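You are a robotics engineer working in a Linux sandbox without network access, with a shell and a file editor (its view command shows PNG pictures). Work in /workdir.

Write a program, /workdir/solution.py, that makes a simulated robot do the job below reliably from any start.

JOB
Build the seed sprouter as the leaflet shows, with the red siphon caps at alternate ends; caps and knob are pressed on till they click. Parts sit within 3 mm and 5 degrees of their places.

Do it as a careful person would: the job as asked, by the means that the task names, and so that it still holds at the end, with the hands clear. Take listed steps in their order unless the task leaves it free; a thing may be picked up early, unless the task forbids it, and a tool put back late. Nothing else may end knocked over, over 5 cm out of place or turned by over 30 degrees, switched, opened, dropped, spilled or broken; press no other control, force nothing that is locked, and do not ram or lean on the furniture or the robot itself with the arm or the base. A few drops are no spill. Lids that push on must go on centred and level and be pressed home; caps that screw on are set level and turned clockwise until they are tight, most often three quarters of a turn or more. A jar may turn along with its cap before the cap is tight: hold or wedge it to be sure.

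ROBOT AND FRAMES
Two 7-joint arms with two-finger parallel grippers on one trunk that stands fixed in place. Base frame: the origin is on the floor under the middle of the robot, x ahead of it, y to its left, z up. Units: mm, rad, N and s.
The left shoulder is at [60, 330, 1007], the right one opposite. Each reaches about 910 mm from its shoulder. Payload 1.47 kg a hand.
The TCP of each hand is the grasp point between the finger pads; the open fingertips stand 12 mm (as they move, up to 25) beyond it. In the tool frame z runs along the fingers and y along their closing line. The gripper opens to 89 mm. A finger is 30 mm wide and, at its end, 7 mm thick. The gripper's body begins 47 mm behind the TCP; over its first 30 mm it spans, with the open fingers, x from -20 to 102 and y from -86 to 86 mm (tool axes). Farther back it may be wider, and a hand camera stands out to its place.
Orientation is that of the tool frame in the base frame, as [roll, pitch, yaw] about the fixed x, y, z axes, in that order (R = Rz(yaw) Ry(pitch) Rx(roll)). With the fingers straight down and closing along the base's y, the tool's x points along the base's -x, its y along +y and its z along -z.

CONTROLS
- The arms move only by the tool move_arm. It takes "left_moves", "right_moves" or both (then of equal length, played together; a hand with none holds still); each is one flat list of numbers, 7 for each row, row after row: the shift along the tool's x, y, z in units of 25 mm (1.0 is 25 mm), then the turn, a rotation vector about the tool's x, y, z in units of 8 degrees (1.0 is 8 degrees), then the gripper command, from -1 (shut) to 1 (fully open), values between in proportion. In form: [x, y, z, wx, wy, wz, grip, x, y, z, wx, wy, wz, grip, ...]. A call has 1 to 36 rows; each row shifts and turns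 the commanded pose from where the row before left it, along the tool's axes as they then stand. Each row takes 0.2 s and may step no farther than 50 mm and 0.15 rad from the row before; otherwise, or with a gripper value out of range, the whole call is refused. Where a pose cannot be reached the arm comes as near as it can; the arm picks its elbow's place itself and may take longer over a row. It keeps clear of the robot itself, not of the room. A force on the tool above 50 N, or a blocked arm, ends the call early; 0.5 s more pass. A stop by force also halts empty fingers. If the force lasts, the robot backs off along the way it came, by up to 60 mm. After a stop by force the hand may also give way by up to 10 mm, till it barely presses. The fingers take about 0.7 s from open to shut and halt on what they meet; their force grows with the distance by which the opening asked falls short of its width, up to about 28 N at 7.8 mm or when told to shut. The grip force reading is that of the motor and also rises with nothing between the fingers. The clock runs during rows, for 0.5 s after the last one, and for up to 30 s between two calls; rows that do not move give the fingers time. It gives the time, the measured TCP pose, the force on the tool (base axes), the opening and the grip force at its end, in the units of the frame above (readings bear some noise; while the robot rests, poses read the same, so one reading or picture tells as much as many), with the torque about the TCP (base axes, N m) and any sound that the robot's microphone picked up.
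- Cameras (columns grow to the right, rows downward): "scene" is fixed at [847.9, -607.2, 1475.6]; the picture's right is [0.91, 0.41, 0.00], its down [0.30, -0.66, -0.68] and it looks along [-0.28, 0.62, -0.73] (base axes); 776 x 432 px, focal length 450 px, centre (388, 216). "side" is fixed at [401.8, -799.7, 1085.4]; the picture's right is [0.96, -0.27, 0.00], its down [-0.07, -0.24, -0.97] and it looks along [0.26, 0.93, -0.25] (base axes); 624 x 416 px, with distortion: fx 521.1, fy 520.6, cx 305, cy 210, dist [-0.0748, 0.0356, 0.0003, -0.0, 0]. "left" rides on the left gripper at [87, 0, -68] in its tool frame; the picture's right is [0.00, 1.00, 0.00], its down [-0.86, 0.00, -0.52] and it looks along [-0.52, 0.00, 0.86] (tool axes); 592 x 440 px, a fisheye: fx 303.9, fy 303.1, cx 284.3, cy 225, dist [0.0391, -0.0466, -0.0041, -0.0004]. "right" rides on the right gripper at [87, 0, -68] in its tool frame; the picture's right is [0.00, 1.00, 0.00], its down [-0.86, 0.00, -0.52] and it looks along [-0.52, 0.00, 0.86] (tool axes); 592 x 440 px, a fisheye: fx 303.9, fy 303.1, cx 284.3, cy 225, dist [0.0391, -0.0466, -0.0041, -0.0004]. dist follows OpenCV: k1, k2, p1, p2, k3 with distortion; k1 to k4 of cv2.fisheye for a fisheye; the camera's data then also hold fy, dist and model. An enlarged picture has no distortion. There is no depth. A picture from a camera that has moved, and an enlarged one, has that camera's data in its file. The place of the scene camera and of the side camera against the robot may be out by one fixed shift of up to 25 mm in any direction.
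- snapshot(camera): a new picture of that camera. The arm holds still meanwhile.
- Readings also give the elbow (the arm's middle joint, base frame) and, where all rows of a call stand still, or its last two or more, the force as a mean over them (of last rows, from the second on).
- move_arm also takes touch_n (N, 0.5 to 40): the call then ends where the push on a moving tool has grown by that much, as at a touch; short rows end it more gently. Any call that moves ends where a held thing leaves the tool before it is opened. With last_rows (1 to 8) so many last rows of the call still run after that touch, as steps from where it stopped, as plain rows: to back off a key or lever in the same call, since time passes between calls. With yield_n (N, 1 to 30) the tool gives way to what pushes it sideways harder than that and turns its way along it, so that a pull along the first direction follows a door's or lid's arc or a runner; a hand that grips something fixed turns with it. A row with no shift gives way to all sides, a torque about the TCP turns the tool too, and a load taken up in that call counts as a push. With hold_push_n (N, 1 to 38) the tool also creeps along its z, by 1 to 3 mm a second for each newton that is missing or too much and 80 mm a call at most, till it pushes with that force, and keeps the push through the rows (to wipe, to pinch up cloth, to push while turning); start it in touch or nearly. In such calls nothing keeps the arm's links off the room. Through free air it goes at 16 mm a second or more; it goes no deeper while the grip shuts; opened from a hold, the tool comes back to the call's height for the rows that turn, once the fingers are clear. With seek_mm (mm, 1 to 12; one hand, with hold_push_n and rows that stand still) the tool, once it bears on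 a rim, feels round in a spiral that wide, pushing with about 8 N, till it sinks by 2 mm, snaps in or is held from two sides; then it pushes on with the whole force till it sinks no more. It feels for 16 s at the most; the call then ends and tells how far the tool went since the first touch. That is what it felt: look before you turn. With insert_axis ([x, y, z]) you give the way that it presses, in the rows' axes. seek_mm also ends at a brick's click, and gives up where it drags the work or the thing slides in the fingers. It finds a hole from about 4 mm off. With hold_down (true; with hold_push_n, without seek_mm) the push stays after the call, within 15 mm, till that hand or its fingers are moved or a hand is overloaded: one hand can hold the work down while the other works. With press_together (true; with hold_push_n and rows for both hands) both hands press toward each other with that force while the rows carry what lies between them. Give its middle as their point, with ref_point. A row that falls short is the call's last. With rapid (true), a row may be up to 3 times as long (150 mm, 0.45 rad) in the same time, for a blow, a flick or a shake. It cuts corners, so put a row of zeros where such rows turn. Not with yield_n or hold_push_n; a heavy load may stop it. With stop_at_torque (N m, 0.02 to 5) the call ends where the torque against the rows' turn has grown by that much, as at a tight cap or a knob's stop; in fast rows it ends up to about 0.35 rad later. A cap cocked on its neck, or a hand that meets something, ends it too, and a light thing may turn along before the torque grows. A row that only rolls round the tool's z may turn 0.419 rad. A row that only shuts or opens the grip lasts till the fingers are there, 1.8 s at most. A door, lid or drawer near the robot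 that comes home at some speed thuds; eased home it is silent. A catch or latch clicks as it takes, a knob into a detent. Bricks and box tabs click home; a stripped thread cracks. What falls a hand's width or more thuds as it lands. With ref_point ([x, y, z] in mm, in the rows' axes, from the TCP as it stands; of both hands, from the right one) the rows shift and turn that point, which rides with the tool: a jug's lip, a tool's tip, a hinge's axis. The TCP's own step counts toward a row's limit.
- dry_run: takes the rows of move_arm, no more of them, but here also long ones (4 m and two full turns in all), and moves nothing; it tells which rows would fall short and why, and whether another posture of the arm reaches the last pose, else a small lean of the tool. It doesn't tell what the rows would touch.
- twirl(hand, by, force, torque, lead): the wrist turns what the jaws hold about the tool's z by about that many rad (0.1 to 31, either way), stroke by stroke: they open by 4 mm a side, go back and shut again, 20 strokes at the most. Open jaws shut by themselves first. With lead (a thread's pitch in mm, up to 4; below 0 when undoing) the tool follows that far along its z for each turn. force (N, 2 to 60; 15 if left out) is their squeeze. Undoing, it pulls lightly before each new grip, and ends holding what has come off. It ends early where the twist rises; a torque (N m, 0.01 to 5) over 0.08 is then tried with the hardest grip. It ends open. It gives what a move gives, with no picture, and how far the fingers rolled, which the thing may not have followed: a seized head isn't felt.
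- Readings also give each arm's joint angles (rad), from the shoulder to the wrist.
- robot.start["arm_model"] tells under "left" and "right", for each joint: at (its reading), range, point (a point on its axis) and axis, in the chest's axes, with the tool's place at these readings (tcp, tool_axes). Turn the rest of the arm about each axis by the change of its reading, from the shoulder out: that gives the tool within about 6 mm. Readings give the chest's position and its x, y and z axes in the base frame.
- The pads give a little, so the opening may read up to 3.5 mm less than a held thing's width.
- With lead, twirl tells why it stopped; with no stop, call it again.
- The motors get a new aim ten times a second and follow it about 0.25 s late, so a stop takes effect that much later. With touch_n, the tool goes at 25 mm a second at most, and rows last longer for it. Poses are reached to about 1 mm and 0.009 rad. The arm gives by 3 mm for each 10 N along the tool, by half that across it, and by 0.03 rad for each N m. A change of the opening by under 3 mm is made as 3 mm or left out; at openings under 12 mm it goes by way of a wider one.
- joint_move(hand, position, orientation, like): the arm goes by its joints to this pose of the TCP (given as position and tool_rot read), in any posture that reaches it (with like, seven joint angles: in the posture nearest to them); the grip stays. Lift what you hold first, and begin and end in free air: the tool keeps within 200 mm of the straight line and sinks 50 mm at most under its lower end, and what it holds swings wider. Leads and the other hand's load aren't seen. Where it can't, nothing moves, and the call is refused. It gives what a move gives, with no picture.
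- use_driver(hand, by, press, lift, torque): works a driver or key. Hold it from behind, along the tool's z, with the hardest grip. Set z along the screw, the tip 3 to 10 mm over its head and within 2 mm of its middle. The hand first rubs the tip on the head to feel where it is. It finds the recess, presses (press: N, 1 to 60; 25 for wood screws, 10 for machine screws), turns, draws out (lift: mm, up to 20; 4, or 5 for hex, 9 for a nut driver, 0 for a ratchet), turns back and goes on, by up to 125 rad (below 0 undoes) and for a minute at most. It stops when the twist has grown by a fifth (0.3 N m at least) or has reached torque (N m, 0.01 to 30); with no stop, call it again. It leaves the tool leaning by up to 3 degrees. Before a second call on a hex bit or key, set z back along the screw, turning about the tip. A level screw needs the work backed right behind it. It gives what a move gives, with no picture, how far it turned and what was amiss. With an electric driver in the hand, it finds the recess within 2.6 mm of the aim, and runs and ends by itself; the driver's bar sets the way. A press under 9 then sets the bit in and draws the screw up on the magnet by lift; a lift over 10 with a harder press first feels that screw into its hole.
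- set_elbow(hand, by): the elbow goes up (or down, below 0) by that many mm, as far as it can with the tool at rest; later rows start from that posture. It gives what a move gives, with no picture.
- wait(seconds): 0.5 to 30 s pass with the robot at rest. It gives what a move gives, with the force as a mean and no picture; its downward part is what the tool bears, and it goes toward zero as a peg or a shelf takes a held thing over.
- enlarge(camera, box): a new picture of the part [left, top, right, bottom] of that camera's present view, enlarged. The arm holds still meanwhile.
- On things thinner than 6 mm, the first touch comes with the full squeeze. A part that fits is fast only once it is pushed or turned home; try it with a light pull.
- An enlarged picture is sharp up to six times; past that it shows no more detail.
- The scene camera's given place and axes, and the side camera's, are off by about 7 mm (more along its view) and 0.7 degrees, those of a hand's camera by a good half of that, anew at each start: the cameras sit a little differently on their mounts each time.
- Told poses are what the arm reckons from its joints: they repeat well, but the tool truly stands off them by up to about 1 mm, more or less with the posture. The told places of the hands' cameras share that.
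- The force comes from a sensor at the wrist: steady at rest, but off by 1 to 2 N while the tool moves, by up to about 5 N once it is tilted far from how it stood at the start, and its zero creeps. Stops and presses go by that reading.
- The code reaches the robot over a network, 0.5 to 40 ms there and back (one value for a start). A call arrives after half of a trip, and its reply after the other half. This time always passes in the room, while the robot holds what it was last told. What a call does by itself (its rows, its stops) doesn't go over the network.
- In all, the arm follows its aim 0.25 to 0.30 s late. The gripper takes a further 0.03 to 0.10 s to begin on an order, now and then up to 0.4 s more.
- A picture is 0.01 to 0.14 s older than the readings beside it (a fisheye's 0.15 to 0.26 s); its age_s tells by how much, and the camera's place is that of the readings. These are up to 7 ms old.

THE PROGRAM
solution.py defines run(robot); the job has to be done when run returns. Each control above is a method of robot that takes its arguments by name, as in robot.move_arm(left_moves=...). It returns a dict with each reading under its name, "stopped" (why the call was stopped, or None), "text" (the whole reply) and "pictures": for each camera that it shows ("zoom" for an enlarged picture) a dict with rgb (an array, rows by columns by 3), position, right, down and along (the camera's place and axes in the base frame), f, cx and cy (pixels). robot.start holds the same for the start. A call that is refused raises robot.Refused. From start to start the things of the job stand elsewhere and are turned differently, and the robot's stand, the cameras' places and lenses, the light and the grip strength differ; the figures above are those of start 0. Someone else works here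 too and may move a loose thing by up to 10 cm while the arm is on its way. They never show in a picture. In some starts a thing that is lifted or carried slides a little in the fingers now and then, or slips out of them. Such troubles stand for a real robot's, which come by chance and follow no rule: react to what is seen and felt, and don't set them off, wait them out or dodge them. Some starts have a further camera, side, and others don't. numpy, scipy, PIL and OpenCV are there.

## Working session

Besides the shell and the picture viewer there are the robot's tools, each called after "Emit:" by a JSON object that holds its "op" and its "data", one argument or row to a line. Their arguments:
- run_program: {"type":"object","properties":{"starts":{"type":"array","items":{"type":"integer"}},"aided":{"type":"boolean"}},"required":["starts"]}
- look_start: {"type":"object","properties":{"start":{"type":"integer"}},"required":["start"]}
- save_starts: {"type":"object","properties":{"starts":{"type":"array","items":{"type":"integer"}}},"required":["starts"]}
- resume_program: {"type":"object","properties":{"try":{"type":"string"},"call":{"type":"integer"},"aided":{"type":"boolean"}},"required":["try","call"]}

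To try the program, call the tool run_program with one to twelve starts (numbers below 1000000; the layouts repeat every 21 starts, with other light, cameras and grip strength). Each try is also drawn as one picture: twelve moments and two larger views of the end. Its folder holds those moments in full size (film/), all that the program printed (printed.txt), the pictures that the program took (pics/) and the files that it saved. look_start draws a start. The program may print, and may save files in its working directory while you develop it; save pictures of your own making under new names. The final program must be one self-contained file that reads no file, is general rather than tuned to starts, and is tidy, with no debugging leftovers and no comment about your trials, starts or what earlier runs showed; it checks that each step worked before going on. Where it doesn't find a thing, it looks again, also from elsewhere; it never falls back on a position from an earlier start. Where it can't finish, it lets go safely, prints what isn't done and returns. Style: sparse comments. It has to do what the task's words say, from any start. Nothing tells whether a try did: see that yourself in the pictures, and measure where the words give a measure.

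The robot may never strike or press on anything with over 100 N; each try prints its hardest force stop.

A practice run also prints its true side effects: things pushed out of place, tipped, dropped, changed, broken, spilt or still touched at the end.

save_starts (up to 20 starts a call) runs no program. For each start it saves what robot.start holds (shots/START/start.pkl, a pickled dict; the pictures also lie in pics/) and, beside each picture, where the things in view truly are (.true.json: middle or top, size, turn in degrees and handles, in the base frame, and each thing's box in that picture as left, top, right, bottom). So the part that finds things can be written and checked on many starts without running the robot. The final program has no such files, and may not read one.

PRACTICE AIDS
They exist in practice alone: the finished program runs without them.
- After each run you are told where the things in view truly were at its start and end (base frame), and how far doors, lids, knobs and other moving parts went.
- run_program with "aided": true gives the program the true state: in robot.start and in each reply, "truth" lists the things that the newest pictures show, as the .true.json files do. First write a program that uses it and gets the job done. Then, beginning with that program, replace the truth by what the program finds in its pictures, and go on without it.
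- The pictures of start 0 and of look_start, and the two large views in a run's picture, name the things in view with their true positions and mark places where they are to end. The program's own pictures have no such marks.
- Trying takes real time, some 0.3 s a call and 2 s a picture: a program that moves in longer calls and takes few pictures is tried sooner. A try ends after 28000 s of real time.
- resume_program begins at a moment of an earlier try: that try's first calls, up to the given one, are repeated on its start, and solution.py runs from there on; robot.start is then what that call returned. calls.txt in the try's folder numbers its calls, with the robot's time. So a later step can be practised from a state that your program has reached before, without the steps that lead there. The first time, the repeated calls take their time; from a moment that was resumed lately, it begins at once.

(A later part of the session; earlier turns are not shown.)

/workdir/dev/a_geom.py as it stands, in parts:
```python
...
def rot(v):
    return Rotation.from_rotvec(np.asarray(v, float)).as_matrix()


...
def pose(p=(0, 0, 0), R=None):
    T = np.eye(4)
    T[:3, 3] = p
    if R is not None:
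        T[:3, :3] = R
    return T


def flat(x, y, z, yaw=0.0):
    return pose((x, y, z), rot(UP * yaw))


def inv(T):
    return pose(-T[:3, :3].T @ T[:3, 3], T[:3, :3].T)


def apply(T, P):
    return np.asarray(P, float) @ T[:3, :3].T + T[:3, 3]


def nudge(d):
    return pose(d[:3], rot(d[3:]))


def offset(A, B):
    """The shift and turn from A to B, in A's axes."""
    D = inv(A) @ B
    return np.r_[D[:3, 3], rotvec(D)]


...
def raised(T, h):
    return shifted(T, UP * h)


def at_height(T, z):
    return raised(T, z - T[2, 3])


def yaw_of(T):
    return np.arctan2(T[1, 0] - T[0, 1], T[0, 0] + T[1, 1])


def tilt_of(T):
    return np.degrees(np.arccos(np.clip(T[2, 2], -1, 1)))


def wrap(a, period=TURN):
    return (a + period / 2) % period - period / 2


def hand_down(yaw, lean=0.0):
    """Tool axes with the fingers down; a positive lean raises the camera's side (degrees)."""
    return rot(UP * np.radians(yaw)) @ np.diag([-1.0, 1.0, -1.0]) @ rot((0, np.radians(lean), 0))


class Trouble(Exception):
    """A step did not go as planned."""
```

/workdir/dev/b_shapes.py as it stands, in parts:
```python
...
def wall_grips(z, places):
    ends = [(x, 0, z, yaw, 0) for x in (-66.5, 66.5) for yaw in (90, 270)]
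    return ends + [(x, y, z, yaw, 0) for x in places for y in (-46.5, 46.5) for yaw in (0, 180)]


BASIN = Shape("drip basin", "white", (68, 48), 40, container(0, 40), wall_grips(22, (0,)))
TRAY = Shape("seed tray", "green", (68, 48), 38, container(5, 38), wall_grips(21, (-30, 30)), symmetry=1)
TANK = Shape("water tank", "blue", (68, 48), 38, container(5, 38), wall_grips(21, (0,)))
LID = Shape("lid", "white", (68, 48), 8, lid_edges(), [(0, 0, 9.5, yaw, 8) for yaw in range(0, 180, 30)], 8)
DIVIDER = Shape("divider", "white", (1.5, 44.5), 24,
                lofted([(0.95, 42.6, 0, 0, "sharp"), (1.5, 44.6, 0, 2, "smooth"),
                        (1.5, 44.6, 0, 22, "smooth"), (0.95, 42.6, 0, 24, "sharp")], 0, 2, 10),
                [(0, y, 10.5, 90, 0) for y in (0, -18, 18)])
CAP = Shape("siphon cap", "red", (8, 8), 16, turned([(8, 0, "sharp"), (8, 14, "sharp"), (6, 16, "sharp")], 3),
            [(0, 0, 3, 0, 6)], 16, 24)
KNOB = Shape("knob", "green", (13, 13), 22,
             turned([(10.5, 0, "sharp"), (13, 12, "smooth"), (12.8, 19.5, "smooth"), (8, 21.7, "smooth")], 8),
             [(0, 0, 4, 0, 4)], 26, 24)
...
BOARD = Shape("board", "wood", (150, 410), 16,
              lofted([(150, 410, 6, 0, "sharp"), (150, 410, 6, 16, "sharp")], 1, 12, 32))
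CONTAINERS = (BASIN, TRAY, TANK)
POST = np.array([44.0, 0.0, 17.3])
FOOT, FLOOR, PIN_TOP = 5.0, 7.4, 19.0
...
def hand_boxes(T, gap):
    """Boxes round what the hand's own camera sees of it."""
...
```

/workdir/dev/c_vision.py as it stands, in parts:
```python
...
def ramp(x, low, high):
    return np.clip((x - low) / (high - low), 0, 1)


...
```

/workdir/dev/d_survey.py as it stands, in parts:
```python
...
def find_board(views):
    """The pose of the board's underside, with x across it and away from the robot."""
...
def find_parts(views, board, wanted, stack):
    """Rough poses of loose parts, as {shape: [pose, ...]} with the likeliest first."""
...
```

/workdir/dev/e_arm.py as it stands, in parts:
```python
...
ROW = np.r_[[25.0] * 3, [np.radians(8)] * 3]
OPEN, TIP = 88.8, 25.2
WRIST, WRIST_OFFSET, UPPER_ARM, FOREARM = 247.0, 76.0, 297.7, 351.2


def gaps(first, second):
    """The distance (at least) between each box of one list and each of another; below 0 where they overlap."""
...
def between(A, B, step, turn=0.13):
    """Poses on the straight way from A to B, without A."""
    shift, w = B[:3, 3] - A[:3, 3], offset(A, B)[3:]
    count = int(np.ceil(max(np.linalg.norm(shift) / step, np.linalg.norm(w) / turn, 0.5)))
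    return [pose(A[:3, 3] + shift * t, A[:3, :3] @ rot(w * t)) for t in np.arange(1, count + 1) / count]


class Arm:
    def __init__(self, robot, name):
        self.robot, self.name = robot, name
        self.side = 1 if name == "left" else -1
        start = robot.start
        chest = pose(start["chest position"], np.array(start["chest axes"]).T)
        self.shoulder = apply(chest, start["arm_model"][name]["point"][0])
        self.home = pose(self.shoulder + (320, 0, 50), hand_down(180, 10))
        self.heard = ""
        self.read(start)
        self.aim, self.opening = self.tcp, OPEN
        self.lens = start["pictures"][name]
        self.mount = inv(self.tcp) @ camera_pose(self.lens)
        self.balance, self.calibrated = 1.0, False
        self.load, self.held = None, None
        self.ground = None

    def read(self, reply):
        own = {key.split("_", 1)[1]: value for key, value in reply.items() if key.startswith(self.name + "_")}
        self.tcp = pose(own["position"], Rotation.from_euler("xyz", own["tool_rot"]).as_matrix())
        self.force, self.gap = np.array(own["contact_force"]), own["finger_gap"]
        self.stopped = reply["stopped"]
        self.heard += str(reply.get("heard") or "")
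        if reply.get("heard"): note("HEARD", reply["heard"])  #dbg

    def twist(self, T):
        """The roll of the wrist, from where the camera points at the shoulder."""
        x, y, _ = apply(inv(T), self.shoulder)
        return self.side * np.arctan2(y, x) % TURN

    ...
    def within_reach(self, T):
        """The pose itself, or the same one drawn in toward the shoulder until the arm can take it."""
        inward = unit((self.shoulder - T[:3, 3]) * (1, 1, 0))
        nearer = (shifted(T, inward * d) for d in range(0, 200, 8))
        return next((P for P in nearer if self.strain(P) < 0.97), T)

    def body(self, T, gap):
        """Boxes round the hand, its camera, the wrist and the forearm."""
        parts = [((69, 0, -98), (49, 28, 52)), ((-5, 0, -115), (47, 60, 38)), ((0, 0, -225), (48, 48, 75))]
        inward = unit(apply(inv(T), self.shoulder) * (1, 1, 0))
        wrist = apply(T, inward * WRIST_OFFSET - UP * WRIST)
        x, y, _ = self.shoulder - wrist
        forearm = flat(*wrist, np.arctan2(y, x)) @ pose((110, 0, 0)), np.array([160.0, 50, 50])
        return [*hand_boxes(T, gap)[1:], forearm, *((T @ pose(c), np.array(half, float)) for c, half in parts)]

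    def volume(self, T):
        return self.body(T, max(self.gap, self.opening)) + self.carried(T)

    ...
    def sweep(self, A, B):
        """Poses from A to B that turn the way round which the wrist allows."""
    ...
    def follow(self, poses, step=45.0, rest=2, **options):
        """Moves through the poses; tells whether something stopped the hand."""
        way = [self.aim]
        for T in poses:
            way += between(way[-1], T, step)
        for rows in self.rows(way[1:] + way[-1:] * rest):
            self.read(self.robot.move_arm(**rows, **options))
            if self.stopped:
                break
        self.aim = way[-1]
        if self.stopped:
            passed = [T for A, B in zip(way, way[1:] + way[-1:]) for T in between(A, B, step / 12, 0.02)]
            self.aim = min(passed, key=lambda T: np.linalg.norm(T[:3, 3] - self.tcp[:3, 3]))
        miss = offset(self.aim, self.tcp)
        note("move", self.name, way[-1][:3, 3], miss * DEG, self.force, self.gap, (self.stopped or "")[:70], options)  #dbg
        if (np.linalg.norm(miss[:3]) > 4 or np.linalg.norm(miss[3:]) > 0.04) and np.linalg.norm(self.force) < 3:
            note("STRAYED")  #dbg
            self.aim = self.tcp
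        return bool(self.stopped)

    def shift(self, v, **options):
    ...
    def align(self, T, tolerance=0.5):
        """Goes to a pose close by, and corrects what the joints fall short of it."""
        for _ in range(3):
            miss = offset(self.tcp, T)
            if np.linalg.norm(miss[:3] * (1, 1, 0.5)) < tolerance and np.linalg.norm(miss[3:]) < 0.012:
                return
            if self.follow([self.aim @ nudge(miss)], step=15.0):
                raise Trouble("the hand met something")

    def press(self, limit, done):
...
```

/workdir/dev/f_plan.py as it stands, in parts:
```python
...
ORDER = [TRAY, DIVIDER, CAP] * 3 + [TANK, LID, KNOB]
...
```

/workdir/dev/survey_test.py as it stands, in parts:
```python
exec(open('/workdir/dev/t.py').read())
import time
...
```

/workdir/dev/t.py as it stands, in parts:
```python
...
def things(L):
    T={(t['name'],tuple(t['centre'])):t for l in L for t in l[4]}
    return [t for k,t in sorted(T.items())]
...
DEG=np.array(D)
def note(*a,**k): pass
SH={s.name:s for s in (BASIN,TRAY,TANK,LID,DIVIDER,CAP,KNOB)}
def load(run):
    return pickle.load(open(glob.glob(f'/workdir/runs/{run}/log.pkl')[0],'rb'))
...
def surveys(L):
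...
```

```bash
cd /workdir/dev; python3 - <<'E'
import glob,re,numpy as np
from collections import defaultdict
D=defaultdict(list)
for f in glob.glob('/workdir/runs/00[89]*/notes.txt'):
    N=open(f).read().split('\n')
    for i,n in enumerate(N):
        m=re.match(r'\d+ check (.*?) ([\d.]+) (\d+) \[(.*?)\]',n)
        if m: D['check '+m[1]].append([float(m[2]),int(m[3]),*map(float,m[4].split())])
        m=re.match(r'\d+ stack (.*?) ([\d.]+) (\d+) \[(.*?)\] \[(.*?)\]',n)
        if m:
            j=max([k for k in range(i) if re.match(r'\d+ (pressed|take|stack) ',N[k])] or [0])
            D['stack '+m[1]+(' after' if ' pressed '+m[1] in N[j] else '')].append([float(m[2]),int(m[3]),*map(float,m[5].split())])
        m=re.match(r'\d+ refit (.*?) ([\d.]+) (\d+) \[(.*?)\] \[(.*?)\]',n)
        if m: D['refit '+m[1]].append([float(m[2]),int(m[3]),*map(float,m[5].split())])
np.set_printoptions(precision=2,suppress=True,linewidth=170)
for k,v in sorted(D.items()):
    v=np.array(v); print(k,len(v),'score',np.percentile(v[:,0],[0,5,50]),'n',np.percentile(v[:,1],[0,50]),'absmax',np.abs(v[:,2:]).max(0))
E
grep -h "TROUBLE.*not where" -B2 ../runs/00[89]*/notes.txt | grep -v move | cut -c1-140 | head -40
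```

```text
check divider 45 score [0.36 0.39 0.45] n [23. 46.] absmax [0.6 2.4 3.2 0.6 0.5 0.5]
check knob 10 score [0.72 0.74 0.81] n [36. 40.] absmax [0.6 0.5 0.7 0.9 0.4 0.1]
check siphon cap 44 score [0.34 0.42 0.6 ] n [24. 34.] absmax [0.6 0.5 1.2 0.6 0.7 0.1]
refit divider 99 score [0.   0.47 0.64] n [37. 58.] absmax [4.  3.5 4.6 2.2 6.9 0.6]
refit drip basin 34 score [0.35 0.47 0.67] n [130. 145.] absmax [13.7  4.1  2.5  1.   1.2  0.5]
refit knob 22 score [0.7  0.74 0.78] n [40. 40.] absmax [2.1 2.9 2.7 0.5 0.8 0.1]
refit lid 28 score [0.19 0.19 0.74] n [69. 94.] absmax [ 2.1  2.2  7.8 11.7  1.4  0.3]
refit seed tray 94 score [0.14 0.55 0.69] n [123. 155.] absmax [2.8 3.6 4.1 1.6 2.8 1.3]
refit siphon cap 195 score [0.   0.55 0.66] n [33. 33.] absmax [4.1 2.4 3.9 0.5 0.7 0.1]
refit water tank 24 score [0.51 0.51 0.7 ] n [128. 156.] absmax [2.4 2.1 2.1 2.  1.  0.2]
stack drip basin 16 score [0.59 0.62 0.69] n [ 72.  124.5] absmax [1.8 1.3 1.1 0.3 0.5 0.6]
stack lid 20 score [0.69 0.69 0.71] n [68. 94.] absmax [3.  2.1 2.2 0.4 0.4 0.7]
stack lid after 10 score [0.66 0.68 0.74] n [80. 89.] absmax [2.2 1.7 0.9 0.6 0.5 0.3]
stack seed tray 251 score [0.52 0.63 0.71] n [ 85. 142.] absmax [2.2 2.5 2.5 0.7 0.6 1.5]
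stack seed tray after 46 score [0.62 0.64 0.73] n [129.  152.5] absmax [1.5 1.  1.5 0.6 0.6 0.3]
stack water tank 10 score [0.49 0.53 0.7 ] n [132.  152.5] absmax [1.6 1.4 2.  0.5 0.3 0.5]
stack water tank after 12 score [0.67 0.68 0.73] n [152. 156.] absmax [1.5 0.8 0.8 0.5 0.6 0.4]
312 refit lid 0.19 108 [684.0 -47.3 755.4] [0.0 -2.2 -7.4 -11.7 0.4 0.2] <99>
312 TROUBLE the lid is not where it was seen
--
332 refit lid 0.19 108 [683.5 -47.6 755.4] [-0.8 -2.1 -7.8 -11.2 0.2 0.0] <100>
332 TROUBLE the lid is not where it was seen
--
352 refit lid 0.20 108 [683.6 -47.6 755.3] [-0.8 -2.1 -6.7 -11.4 0.6 0.1] <101>
352 TROUBLE the lid is not where it was seen
--
121 refit seed tray 0.14 126 [737.2 298.5 757.5] [1.7 -3.0 -0.8 -0.4 0.1 -0.4] <34>
121 TROUBLE the seed tray is not where it was seen
--
96 refit divider 0.00 61 [631.0 28.1 755.6] [-0.2 -0.1 -3.4 -1.9 2.6 0.0] <28>
96 TROUBLE the divider is not where it was seen
--
268 refit siphon cap 0.00 33 [558.9 310.7 756.4] [-0.0 -0.0 -0.0 -0.1 0.1 0.0] <91>
268 TROUBLE the siphon cap is not where it was seen
--
26 refit siphon cap 0.00 34 [627.9 -20.9 753.8] [-0.0 -0.0 -3.9 -0.1 0.4 -0.0] <0>
26 TROUBLE the siphon cap is not where it was seen
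--
61 refit drip basin 0.35 162 [745.4 179.8 753.0] [0.8 3.3 -1.5 0.6 -1.0 0.3] <14>
61 TROUBLE the drip basin is not where it was seen
--
97 refit drip basin 0.36 162 [745.3 179.6 752.6] [0.8 3.1 -2.5 0.5 -0.6 0.3] <15>
97 TROUBLE the drip basin is not where it was seen
--
115 refit siphon cap 0.00 34 [602.9 8.9 754.8] [-0.0 -0.0 -2.5 -0.2 0.2 -0.0] <37>
115 TROUBLE the siphon cap is not where it was seen
```

```bash
cd /workdir/dev; python3 - <<'E'
import re
def sub(f,a,b,n=1):
    s=open(f).read(); assert s.count(a)>=1,(f,a); s=s.replace(a,b) if n==0 else s.replace(a,b,n); open(f,'w').write(s)
# arm
sub('e_arm.py','''WRIST, WRIST_OFFSET, UPPER_ARM, FOREARM = 247.0, 76.0, 297.7, 351.2
''','''WRIST, WRIST_OFFSET, UPPER_ARM, FOREARM = 247.0, 76.0, 297.7, 351.2
HOME_JOINTS = [0.0, -0.7, 0.0, 2.43, 0.0, 1.24, 0.0]
''')
sub('e_arm.py','''        self.ground = None
''','''        self.ground, self.axis = None, None
''')
sub('e_arm.py','''        self.force, self.gap = np.array(own["contact_force"]), own["finger_gap"]
''','''        self.force, self.gap = np.array(own["contact_force"]), own["finger_gap"]
        self.skew = np.abs(own["joint angles"])[[0, 2]].max()
''')
sub('e_arm.py','''        if (np.linalg.norm(miss[:3]) > 4 or np.linalg.norm(miss[3:]) > 0.04) and np.linalg.norm(self.force) < 3:
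            note("STRAYED")  #dbg
            self.aim = self.tcp
        return bool(self.stopped)
''','''        if np.linalg.norm(miss[:3]) > 9 + 0.4 * np.linalg.norm(self.force) or np.linalg.norm(miss[3:]) > 0.08:
            note("STRAYED")  #dbg
            self.aim = self.tcp
            if not self.stopped:
                raise Trouble(f"the {self.name} arm fell short")
        return bool(self.stopped)

    def unwind(self):
        """Goes home by the joints, into the posture from which the arm reaches best."""
        angles = Rotation.from_matrix(self.home[:3, :3]).as_euler("xyz").tolist()
        self.read(self.robot.joint_move(hand=self.name, position=self.home[:3, 3].tolist(), orientation=angles,
                                        like=HOME_JOINTS))
        self.aim = self.tcp if self.stopped else self.home
        note("unwind", self.name, offset(self.home, self.tcp) * DEG, self.skew, self.stopped)  #dbg
''')
sub('e_arm.py','''            if self.follow([self.aim @ nudge(miss)], step=15.0):
                raise Trouble("the hand met something")
''','''            if self.follow([self.aim @ nudge(miss)], step=15.0):
                raise Trouble("the hand met something")
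''')
# shapes
sub('b_shapes.py','''    ends = [(x, 0, z, yaw, 0) for x in (-66.5, 66.5) for yaw in (90, 270)]
''','''    ends = [(x, y, z, yaw, 0) for x in (-66.5, 66.5) for y in (0, -22, 22) for yaw in (90, 270)]
''')
sub('b_shapes.py','''[(0, 0, 9.5, yaw, 8) for yaw''','''[(0, 0, 8.3, yaw, 8) for yaw''')
E
cat > /tmp/cache_surveys.py <<'E'
exec(open('/workdir/dev/t.py').read())
out={}
runs={0:'006_start0',1:'008_start1',2:'007_start2',3:'008_start3',4:'008_start4',5:'008_start5',6:'009_start6',7:'008_start7',14:'006_start14'}
runs.update({n:'009_start%d'%n for n in (8,9,10,11,12,13,15,16,17,18,19)})
for n,run in sorted(runs.items()):
    if n%2!=int(sys.argv[1]): continue
    try:
        L=load(run); arms,S=surveys(L); k,V,truth=S[0]
        B=find_board(V[:2]); w=Counter([BASIN,*ORDER]); F=find_parts(V,B,w,None)
        parts=[]
        for sh,Ts in F.items():
            for T in Ts[:w[sh]]:
                if sh is TRAY:
                    t=min([t for t in truth if t['name']=='seed tray'],key=lambda t:np.linalg.norm(T[:2,3]-t['centre'][:2]))
                    if abs(wrap(yaw_of(T)-np.radians(t['yaw'])))>1.6: T=T@flat(0,0,0,np.pi)
                parts.append((sh.name,T))
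        out[n]=(B,parts,{k:v for k,v in L['start'].items() if k!='truth'})
        print(n,len(parts),flush=True)
    except Exception as e: print(n,'failed',repr(e))
pickle.dump(out,open('/workdir/dev/layouts%s.pkl'%sys.argv[1],'wb'))
E
(python3 /tmp/cache_surveys.py 0 > /tmp/c0.txt 2>&1 &  python3 /tmp/cache_surveys.py 1 > /tmp/c1.txt 2>&1; wait); cat /tmp/c0.txt /tmp/c1.txt | tr '\n' ';'; python3 - <<'E'
import pickle,re
L=pickle.load(open('/workdir/runs/009_start8/log.pkl','rb'))
print([c[2].keys() for c in L['calls'] if c[0]=='move_arm'][0])
E
```

```text
0 failed TypeError('list indices must be integers or slices, not str');2 13;4 13;6 13;8 13;10 13;12 13;14 failed TypeError('list indices must be integers or slices, not str');16 13;18 13;1 13;3 13;5 13;7 13;9 13;11 13;13 13;15 13;17 13;19 13;dict_keys(['stopped', 'text', 't', 'left_position', 'left_tool_rot', 'left_contact_force', 'left_mean force', 'left_moment', 'left_finger_gap', 'left_grasp_force', 'left_joint angles', 'left_elbow', 'right_position', 'right_tool_rot', 'right_contact_force', 'right_mean force', 'right_moment', 'right_finger_gap', 'right_grasp_force', 'right_joint angles', 'right_elbow', "right joints allow a turn about the tool's z of", 'chest position', 'chest axes', 'truth', 'pictures'])
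```

```bash
cd /workdir/dev; cat > f_plan.py <<'E'


# What stands where, and how the hands get to it.

ORDER = [TRAY, DIVIDER, CAP] * 3 + [TANK, LID, KNOB]
LEANS = (0, 8, -8, 16, -16, 24, -24, 32, 40)
REGRASP = 1.3


class Part:
    def __init__(self, shape, T):
        self.shape, self.pose = shape, T
        self.turn_known = shape is not TRAY
        self.side_known = not shape.round


def tool_on(grip, lean):
    """The tool's pose in a part's frame; a leaning hand holds a small part near the low corner of its pads."""
    x, y, z, yaw, room = grip
    R = hand_down(yaw, lean)
    along = -np.sign(lean) * min(room, abs(lean))
    z += (PAD - abs(along)) * np.sin(np.radians(abs(lean)))
    return pose((x, y, z) - R @ (along, 0, TIP), R)


def opening_for(shape):
    return shape.width + (12 if shape is DIVIDER else 15)


class Scene:
    def __init__(self):
        self.board = None
        self.loose = []
        self.holders = []
        self.stack = []
        self.top = None

    @property
    def ground(self):
        return self.board[2, 3] + BOARD.height

    def stack_height(self):
        """How far the underside of the stack's top part is above the board."""
        return sum(shape.height - FOOT for shape in self.stack[:-1])

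    def stack_box(self, depth=0.0):
        top = self.stack[-1].height + (PIN_TOP - LID.height) * (self.stack[-1] is LID) - depth
        below = self.stack_height()
        return self.top @ pose((0, 0, (top - below) / 2)), np.array([68, 48, (top + below) / 2])

    def stack_boxes(self):
        if not self.stack:
            return []
        shape = self.stack[-1]
        if shape is LID:
            return [self.stack_box(PIN_TOP - LID.height + 4)]
        walls = [((x, 0, 19), (1.5, 48, 19)) for x in (-66.5, 66.5)] + [((0, y, 19), (68, 1.5, 19)) for y in (-46.5, 46.5)]
        return [self.stack_box(shape.height), *((self.top @ pose(c), np.array(half)) for c, half in walls)]

    def surfaces(self):
        """The board and the table under it."""
        return [BOARD.box(self.board), (self.board @ pose((250, 0, -50)), np.array([430.0, 900, 50]))]

    def room(self):
        """The leaflet behind the board, and the space beyond the board's ends."""
        leaflet = self.board @ pose((280, 0, 135), rot((0, np.radians(35), 0))), np.array([15.0, 200, 175])
        ends = [(self.board @ pose((0, y, 300)), np.array([500.0, 50, 400])) for y in (-700, 680)]
        return [leaflet, *ends]

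    def obstacles(self, but=None):
        parts = [part.shape.box(part.pose) for part in self.loose if part is not but]
        return self.room() + self.stack_boxes() + parts

    def effort(self, arm, T, shape, rise, obstacles):
        """How awkward it is to come down to a tool pose; infinite where it can't be done."""
        strain = max(arm.strain(T), arm.strain(raised(T, rise)))
        if strain >= 1 or gaps(arm.bulk(T), self.surfaces() + self.holders).min() < 5:
            return np.inf
        room = gaps(arm.body(T, opening_for(shape)), obstacles).min()
        return strain ** 2 + 2 * ramp(room, 12, 0) ** 2 + 0.02 * abs(arm.twist(T) - 3) if room > 1 else np.inf

    def plan(self, part, targets, arms):
        """The effort of the easiest way to bring a part to one of the targets, and the way: arm, grasp and both poses."""
        shape, obstacles = part.shape, self.obstacles(part)
        best = np.inf, None
        for lean, arm, grip in itertools.product(LEANS, arms, shape.grips):
            G = tool_on(grip, lean)
            cost = abs(lean) / (5 if shape is LID else 25) + (abs(grip[1]) < 40) * abs(grip[1]) / 30
            choice = []
            for poses, rise in (([part.pose], 45), (targets, 50)):
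                if cost < best[0]:
                    poses = [T @ S for T in poses for S in shape.turns]
                    costs = [self.effort(arm, T @ G, shape, rise, obstacles) for T in poses]
                    cost += min(costs)
                    choice.append(poses[np.argmin(costs)])
            if cost < best[0]:
                best = cost, (arm, G, *choice)
        return best

    def route(self, arm, B):
        """The lowest way to B on which the hand and its load stay in reach and clear of things."""
        A = arm.aim
        obstacles = self.obstacles(arm.load) + self.surfaces() + self.holders
        least = min(12, *(gaps(arm.volume(T), obstacles).min() - 1 for T in (A, B)))

        def clear(T, margin):
            return arm.strain(T) < 1 and gaps(arm.volume(T), obstacles).min() >= margin

        def lowest(T, floor):
            heights = floor + np.arange(0, 300, 15)
            return next((z for z in heights if clear(arm.within_reach(at_height(T, z)), 20)), floor)

        straight = [A, *arm.sweep(A, B)]
        for rise in (0, 40, 100, 170, 240):
            heights = [lowest(T, rise + (min(A[2, 3], B[2, 3]) if arm.load else T[2, 3])) for T in straight[1:-1]]
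            heights = maximum_filter1d([A[2, 3], *heights, B[2, 3]], 3)
            way = [arm.within_reach(at_height(T, z)) for T, z in zip(straight, heights)] + [B]
            way = [T for P, Q in zip([A, *way], way) if np.abs(P - Q).max() > 1e-6 for T in between(P, Q, 45)]
            if all(clear(T, least) for T in way[:-1]):
                return way
        raise Trouble("there is no clear way for the hand")

    def free_places(self, shape, yaws, but=None):
        """Poses all over the board, with the distance from each to the fixed things and to every loose part."""
        places = [at_height(self.board @ flat(x, y, 0, yaw), self.ground) for yaw in yaws
                  for y in np.arange(-330, 331, 10) for x in np.arange(-145, 140, 5 if shape in CONTAINERS else 10)]
        extent = np.abs(np.array([inv(self.board)[:3, :3] @ T[:3, :3] for T in places])) @ shape.half
        inside = np.abs(apply(inv(self.board), [T[:3, 3] for T in places]))[:, 0] + extent[:, 0] < BOARD.half[0] - 4
        places = [T for T, ok in zip(places, inside) if ok]
        boxes = [shape.box(T) for T in places]
        fixed = gaps(boxes, self.room() + self.holders + ([self.stack_box()] if self.stack else [])).min(1)
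        return places, fixed, {part: gaps(boxes, [part.shape.box(part.pose)])[:, 0] for part in self.loose if part is not but}

    def seats(self, shape):
        """The poses in which a part belongs on the stack. A tray goes on the one below end for end."""
        below = self.stack[-1]
        if shape is CAP:
            return [self.top @ flat(*POST[:2], FLOOR - 0.6)]
        if shape in (DIVIDER, KNOB):
            return [self.top @ flat(0, 0, FLOOR if shape is DIVIDER else LID.height)]
        return [self.top @ S @ flat(0, 0, below.height - FOOT, np.pi) for S in below.turns]

    def nearest(self, shape):
        parts = [part for part in self.loose if part.shape is shape]
        return sorted(parts, key=lambda part: np.linalg.norm(part.pose[:2, 3] - self.top[:2, 3]))

    def rehearse(self, site, gone, arms):
        """The effort of the whole build at a site."""
        trial = copy.copy(self)
        trial.loose, trial.stack, trial.top = [part for part in self.loose if part not in gone], [BASIN], site
        total = 0
        for shape in ORDER:
            for part in trial.nearest(shape)[:1]:
                total += min(trial.plan(part, trial.seats(shape), arms)[0], 3)
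                trial.loose.remove(part)
            if shape in (TRAY, TANK, LID):
                trial.top, trial.stack = trial.seats(shape)[0], [*trial.stack, shape]
        return total

    def building_site(self, basin, arms):
        """A place for the basin that both arms reach, and the small parts that are in its way."""
        places, fixed, apart = self.free_places(BASIN, np.radians([90, 60, 120, 0]), basin)
        xy = np.array([T[:2, 3] for T in places])
        reach = np.max([np.linalg.norm(xy - arm.shoulder[:2], axis=1) for arm in arms], 0)
        cost = (np.maximum(reach - 620, 0) / 70) ** 3 + 0.5 * np.abs([T[0, 0] for T in places]) + 5 * ramp(fixed, 40, 15)
        near = {part: gap < (45 if part.shape is KNOB else 32) for part, gap in apart.items() if part.shape.round}
        for part, gap in apart.items():
            if part in near:
                cost += np.where(near[part], 1.2, 0.3 * ramp(gap, 70, 30))
            else:
                cost += 3 * ramp(gap, 35, 10) + 100 * (gap < 10)
        options = []
        for i in cheapest(cost, xy, 5):
            in_way = [part for part in near if near[part][i]]
            options.append((cost[i] + 0.5 * self.rehearse(places[i], [basin, *in_way], arms), places[i], in_way))
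        return min(options, key=lambda option: option[0])[1:]

    def resting_places(self, part, arms, count=3, keep_off=()):
        """Free places on the board where a part can be put down and taken up again, the handiest first."""
        shape = part.shape
        places, fixed, apart = self.free_places(shape, [0] if shape.round else np.radians([0, 45, 90, 135]), part)
        xy = np.array([T[:2, 3] for T in places])
        reach = np.min([np.linalg.norm(xy - arm.shoulder[:2], axis=1) for arm in arms], 0)
        gap = np.min([fixed, *apart.values()], 0)
        cost = ramp(reach, 570, 720) * 3 + 3 * ramp(gap, 45, 10) + np.linalg.norm(xy - part.pose[:2, 3], axis=1) / 300
        cost += 3 * (np.abs(apply(inv(self.board), [T[:3, 3] for T in places])[:, 0]) > BOARD.half[0] - 25)
        for box in [*keep_off, *([self.stack_box()] if self.stack else [])]:
            cost += 5 * ramp(gaps([shape.box(T) for T in places], [box])[:, 0], 70, 30)
        cost[gap < 8] = np.inf
        return [places[i] for i in cheapest(cost, np.c_[xy, [40 * yaw_of(T) for T in places]], count)]

    def handier_places(self, part, targets, arms, effort):
        """Places from which a part is brought to the targets with much less than the given effort."""
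        places = self.resting_places(part, arms, 8)
        if part.shape is TRAY:
            places += [T @ flat(0, 0, 0, np.pi) for T in places]
        trial = copy.copy(self)
        trial.loose = [other for other in self.loose if other is not part]
        costs = [trial.plan(Part(part.shape, T), targets, arms)[0] for T in places]
        return [T for T, cost in zip(places, costs) if cost < min(effort - REGRASP, min(costs) + 0.6)]


def cheapest(cost, where, count):
    """The indices of the lowest costs at places that lie apart."""
    cost, best = cost.copy(), []
    while len(best) < count and cost.min() < np.inf:
        best.append(np.argmin(cost))
        cost[np.linalg.norm(where - where[best[-1]], axis=1) < 28] = np.inf
    return best
E
python3 - <<'E'
def sub(f,a,b):
    s=open(f).read(); assert s.count(a)==1,(f,a,s.count(a)); open(f,'w').write(s.replace(a,b))
sub('e_arm.py','OPEN, TIP = 88.8, 25.2','OPEN, TIP, PAD = 88.8, 25.2, 14.0')
sub('e_arm.py','''    def body(self, T, gap):
        """Boxes round the hand, its camera, the wrist and the forearm."""''','''    def bulk(self, T):
        """Boxes round the hand behind its fingers, its camera, the wrist and the forearm."""''')
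sub('e_arm.py','''        return [*hand_boxes(T, gap)[1:], forearm, *((T @ pose(c), np.array(half, float)) for c, half in parts)]
''','''        return [forearm, *((T @ pose(c), np.array(half, float)) for c, half in parts)]

    def body(self, T, gap):
        return hand_boxes(T, gap)[1:] + self.bulk(T)
''')
E
cat > plan_test.py <<'E'
exec(open('/workdir/dev/t.py').read())
import time
class R: pass
LAY={**pickle.load(open('/workdir/dev/layouts0.pkl','rb')),**pickle.load(open('/workdir/dev/layouts1.pkl','rb'))}
for n in sorted(LAY):
    if sys.argv[1:] and str(n) not in sys.argv[1:]: continue
    B,parts,start=LAY[n]
    r=R(); r.start=start
    arms=[Arm(r,'right'),Arm(r,'left')]
    S=Scene(); S.board=B; S.loose=[Part(SH[k],T) for k,T in parts]
    S.holders=[(at_height(p.pose,S.ground+4),np.array([6,38,4.])) for p in S.loose if p.shape is DIVIDER]
    basin=[p for p in S.loose if p.shape is BASIN][0]
    t0=time.time()
    site,near=S.building_site(basin,arms)
    out='%2d %s y%.0f %.0fs'%(n,site[:2,3].round(),np.degrees(yaw_of(site)),time.time()-t0)
    def do(p,targets,relay=True):
        global out
        c,pl=S.plan(p,targets,arms)
        if relay and c>REGRASP:
            pls=S.handier_places(p,targets,arms,c)
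            if pls:
                out+=' <%.1f'%c; q=do(p,pls,False); out+='>'
                if q is not None: p.pose=q
                return do(p,targets,False)
        if not pl: out+=' NOPLAN(%s)'%p.shape.name; return None
        arm,G,P,Q=pl
        out+=' %s%s%.0f'%(p.shape.name.split()[-1][0].upper(),arm.name[0],180-tilt_of(G))+('(%.1f)'%c if c>1.5 else '')
        arm.opening=arm.gap=opening_for(p.shape)
        try:
            arm.aim=arm.home; S.route(arm,raised(P@G,40))
            arm.aim=raised(P@G,40); arm.load,arm.held=p,inv(G); S.route(arm,raised(Q@G,40))
        except Trouble: out+='!route%d'%(arm.load is not None)
        arm.load=None
        return Q
    for p in near:
        q=do(p,S.resting_places(p,arms,keep_off=[BASIN.box(site)]),False); p.pose=p.pose if q is None else q
    out+=' |'
    S.top=do(basin,[site]); S.loose.remove(basin); S.stack=[BASIN]
    for sh in ORDER:
        p=S.nearest(sh)[0]; seats=S.seats(sh)
        Q=do(p,seats); S.loose.remove(p)
        if sh in (TRAY,TANK,LID): S.stack.append(sh); S.top=seats[0] if Q is None else Q
    print(out,'%.0fs'%(time.time()-t0),flush=True)
E
export OMP_NUM_THREADS=1; (python3 plan_test.py 1 2 3 4 5 6 7 8 9 > /tmp/c0.txt 2>&1 & python3 plan_test.py 10 11 12 13 15 16 17 18 19 > /tmp/c1.txt 2>&1; wait); cat /tmp/c0.txt /tmp/c1.txt
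```

```text
 1 [590.  50.] y90 4s | Bl0 Tl0 Dr8 Cl0 Tl0 Dr0 Cr0 Tl0 Dr0 Cl8 Tl0 Lr0 Kr8 5s
 2 [578.  79.] y90 3s | Bl0 Tl0 Dr8 Cr0 Tl0 Dr8 Cl0 <1.8 Tl32> Tl0 Dr8 Cr0 Tl0 <2.3 Ll16(4.1)> Ll0 Kr8 6s
 3 [578. 115.] y90 3s | Bl0 Tl0 Dr8 Cl0 Tl0 Dr8 Cl0 Tl0 Dr8 Cl8 Tl0 <3.3 Ll16(3.8)> Ll0 Kl8 5s
 4 [579. 101.] y90 2s Cr0 | Bl0 Tl0 Dr8 Cl0 Tl0 Dr8 Cl0 Tl16 Dr8 Cr8 Tl0 <2.0 Ll8(2.0)> Ll0 Kr8 4s
 5 [581.  61.] y90 3s Cr0 | Bl0 Tl0 Dr8 Cl0 Tl0 Dr0 Cl8 Tl0 Dr0 Cr0 Tl0 <2.3 Ll24(5.8)> Ll0 Kr8 5s
 6 [578.  80.] y90 2s Cl0 Cr0 Cl0 | Bl0 Tl0 Dr16 Cl0 Tl0 Dr8 Cr0 Tl16 Dr8 Cl0 Tl0 <2.2 Ll8(2.3)> Ll0 Kr8 4s
 7 [578. -37.] y90 2s Cl0 | Bl0 Tl0 Dr8 Cl0 Tl0 Dr8 Cr8 Tl8 Dr8 Cl0 Tl0 <2.2 Ll8(2.2)> Ll0 Kr0 4s
 8 [578.  74.] y90 3s | Bl0 Tl0 Dr8 Cl0 Tl0 Dr0 Cl8 Tl0 Dr0 Cr0 Tl0 <1.8 Lr8(1.9)> Ll0 Kr8 5s
 9 [577. 101.] y90 3s | Bl0 Tl0 Dr8 Cl0 Tl0 Dr8 Cr0 <inf Tl40(1.7)> Tl0 Dr8 Cl8 Tl0 <2.4 Ll16(4.1)> Ll0 Kr8 6s
10 [582.  10.] y90 3s Cr0 | Bl0 Tl0 Dr0 Cr0 Tl0 Dr0 Cl8 Tl0 Dr0 Cr0 Tl0 Lr0 Kr0 4s
11 [ 576. -100.] y90 3s Kl0 | Bl0 Tl0 Dr8 Cr0 Tl0 Dr8 Cr8 Tl24 Dr16 Cl0 Tl0 Ll8(2.5) Kr0 5s
12 [578.   6.] y89 2s Cr0 | Bl8 Tl0 Dr0 Cr0 Tl0 Dr0 Cr0 Tl0 Dr0 Cr0 Tl0 Lr0 Kr0 4s
13 [579.  90.] y90 3s Cr0 | Bl0 Tl0 Dr8 Cr0 Tl0 Dr8 Cl8 Tl0 Dr8 Cr0 Tl0 <3.5 Ll16(3.5)> Ll0 Kl0 5s
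15 [578. -30.] y90 2s Cl0 Cl0 | Bl0 Tl0 Dr8 Cr0 Tl0 Dr8 Cl0 Tl0 Dr8 Cl0 Tl0 <2.2 Ll8(2.2)> Ll0 Kr0 4s
16 [580. -26.] y90 2s Cl0 Cl0 | Bl0 Tl0 Dr16 Cr0 Tl0 Dr8 Cl0 Tl16 Dr8 Cl0 Tl0 <2.3 Ll8(2.3)> Ll0 Kr0 4s
17 [622.   6.] y90 3s Cr0 | Bl0 Tl0 Dr8 Cr8 Tl0 Dr8 Cr0 Tl8 Dr8 Cr0 Tl0 <4.6 Lr16(5.0)> Lr0 Kr16 5s
18 [574.  88.] y90 2s Cr0 | Bl0 Tl0 Dr8 Cl0 Tl0 Dr8 Cl8 Tl0 Dr8 Cr0 Tl0 <3.3 Ll16(3.6)> Ll0 Kr8 4s
19 [576.  79.] y90 2s Cr0 | Bl0 Tl0 Dr16 Cl8 Tl0 Dr8 Cl0 Tl16 Dr8 Cl8 Tl0 <4.0 Ll16(4.0)> Ll0 Kr8 4s
```

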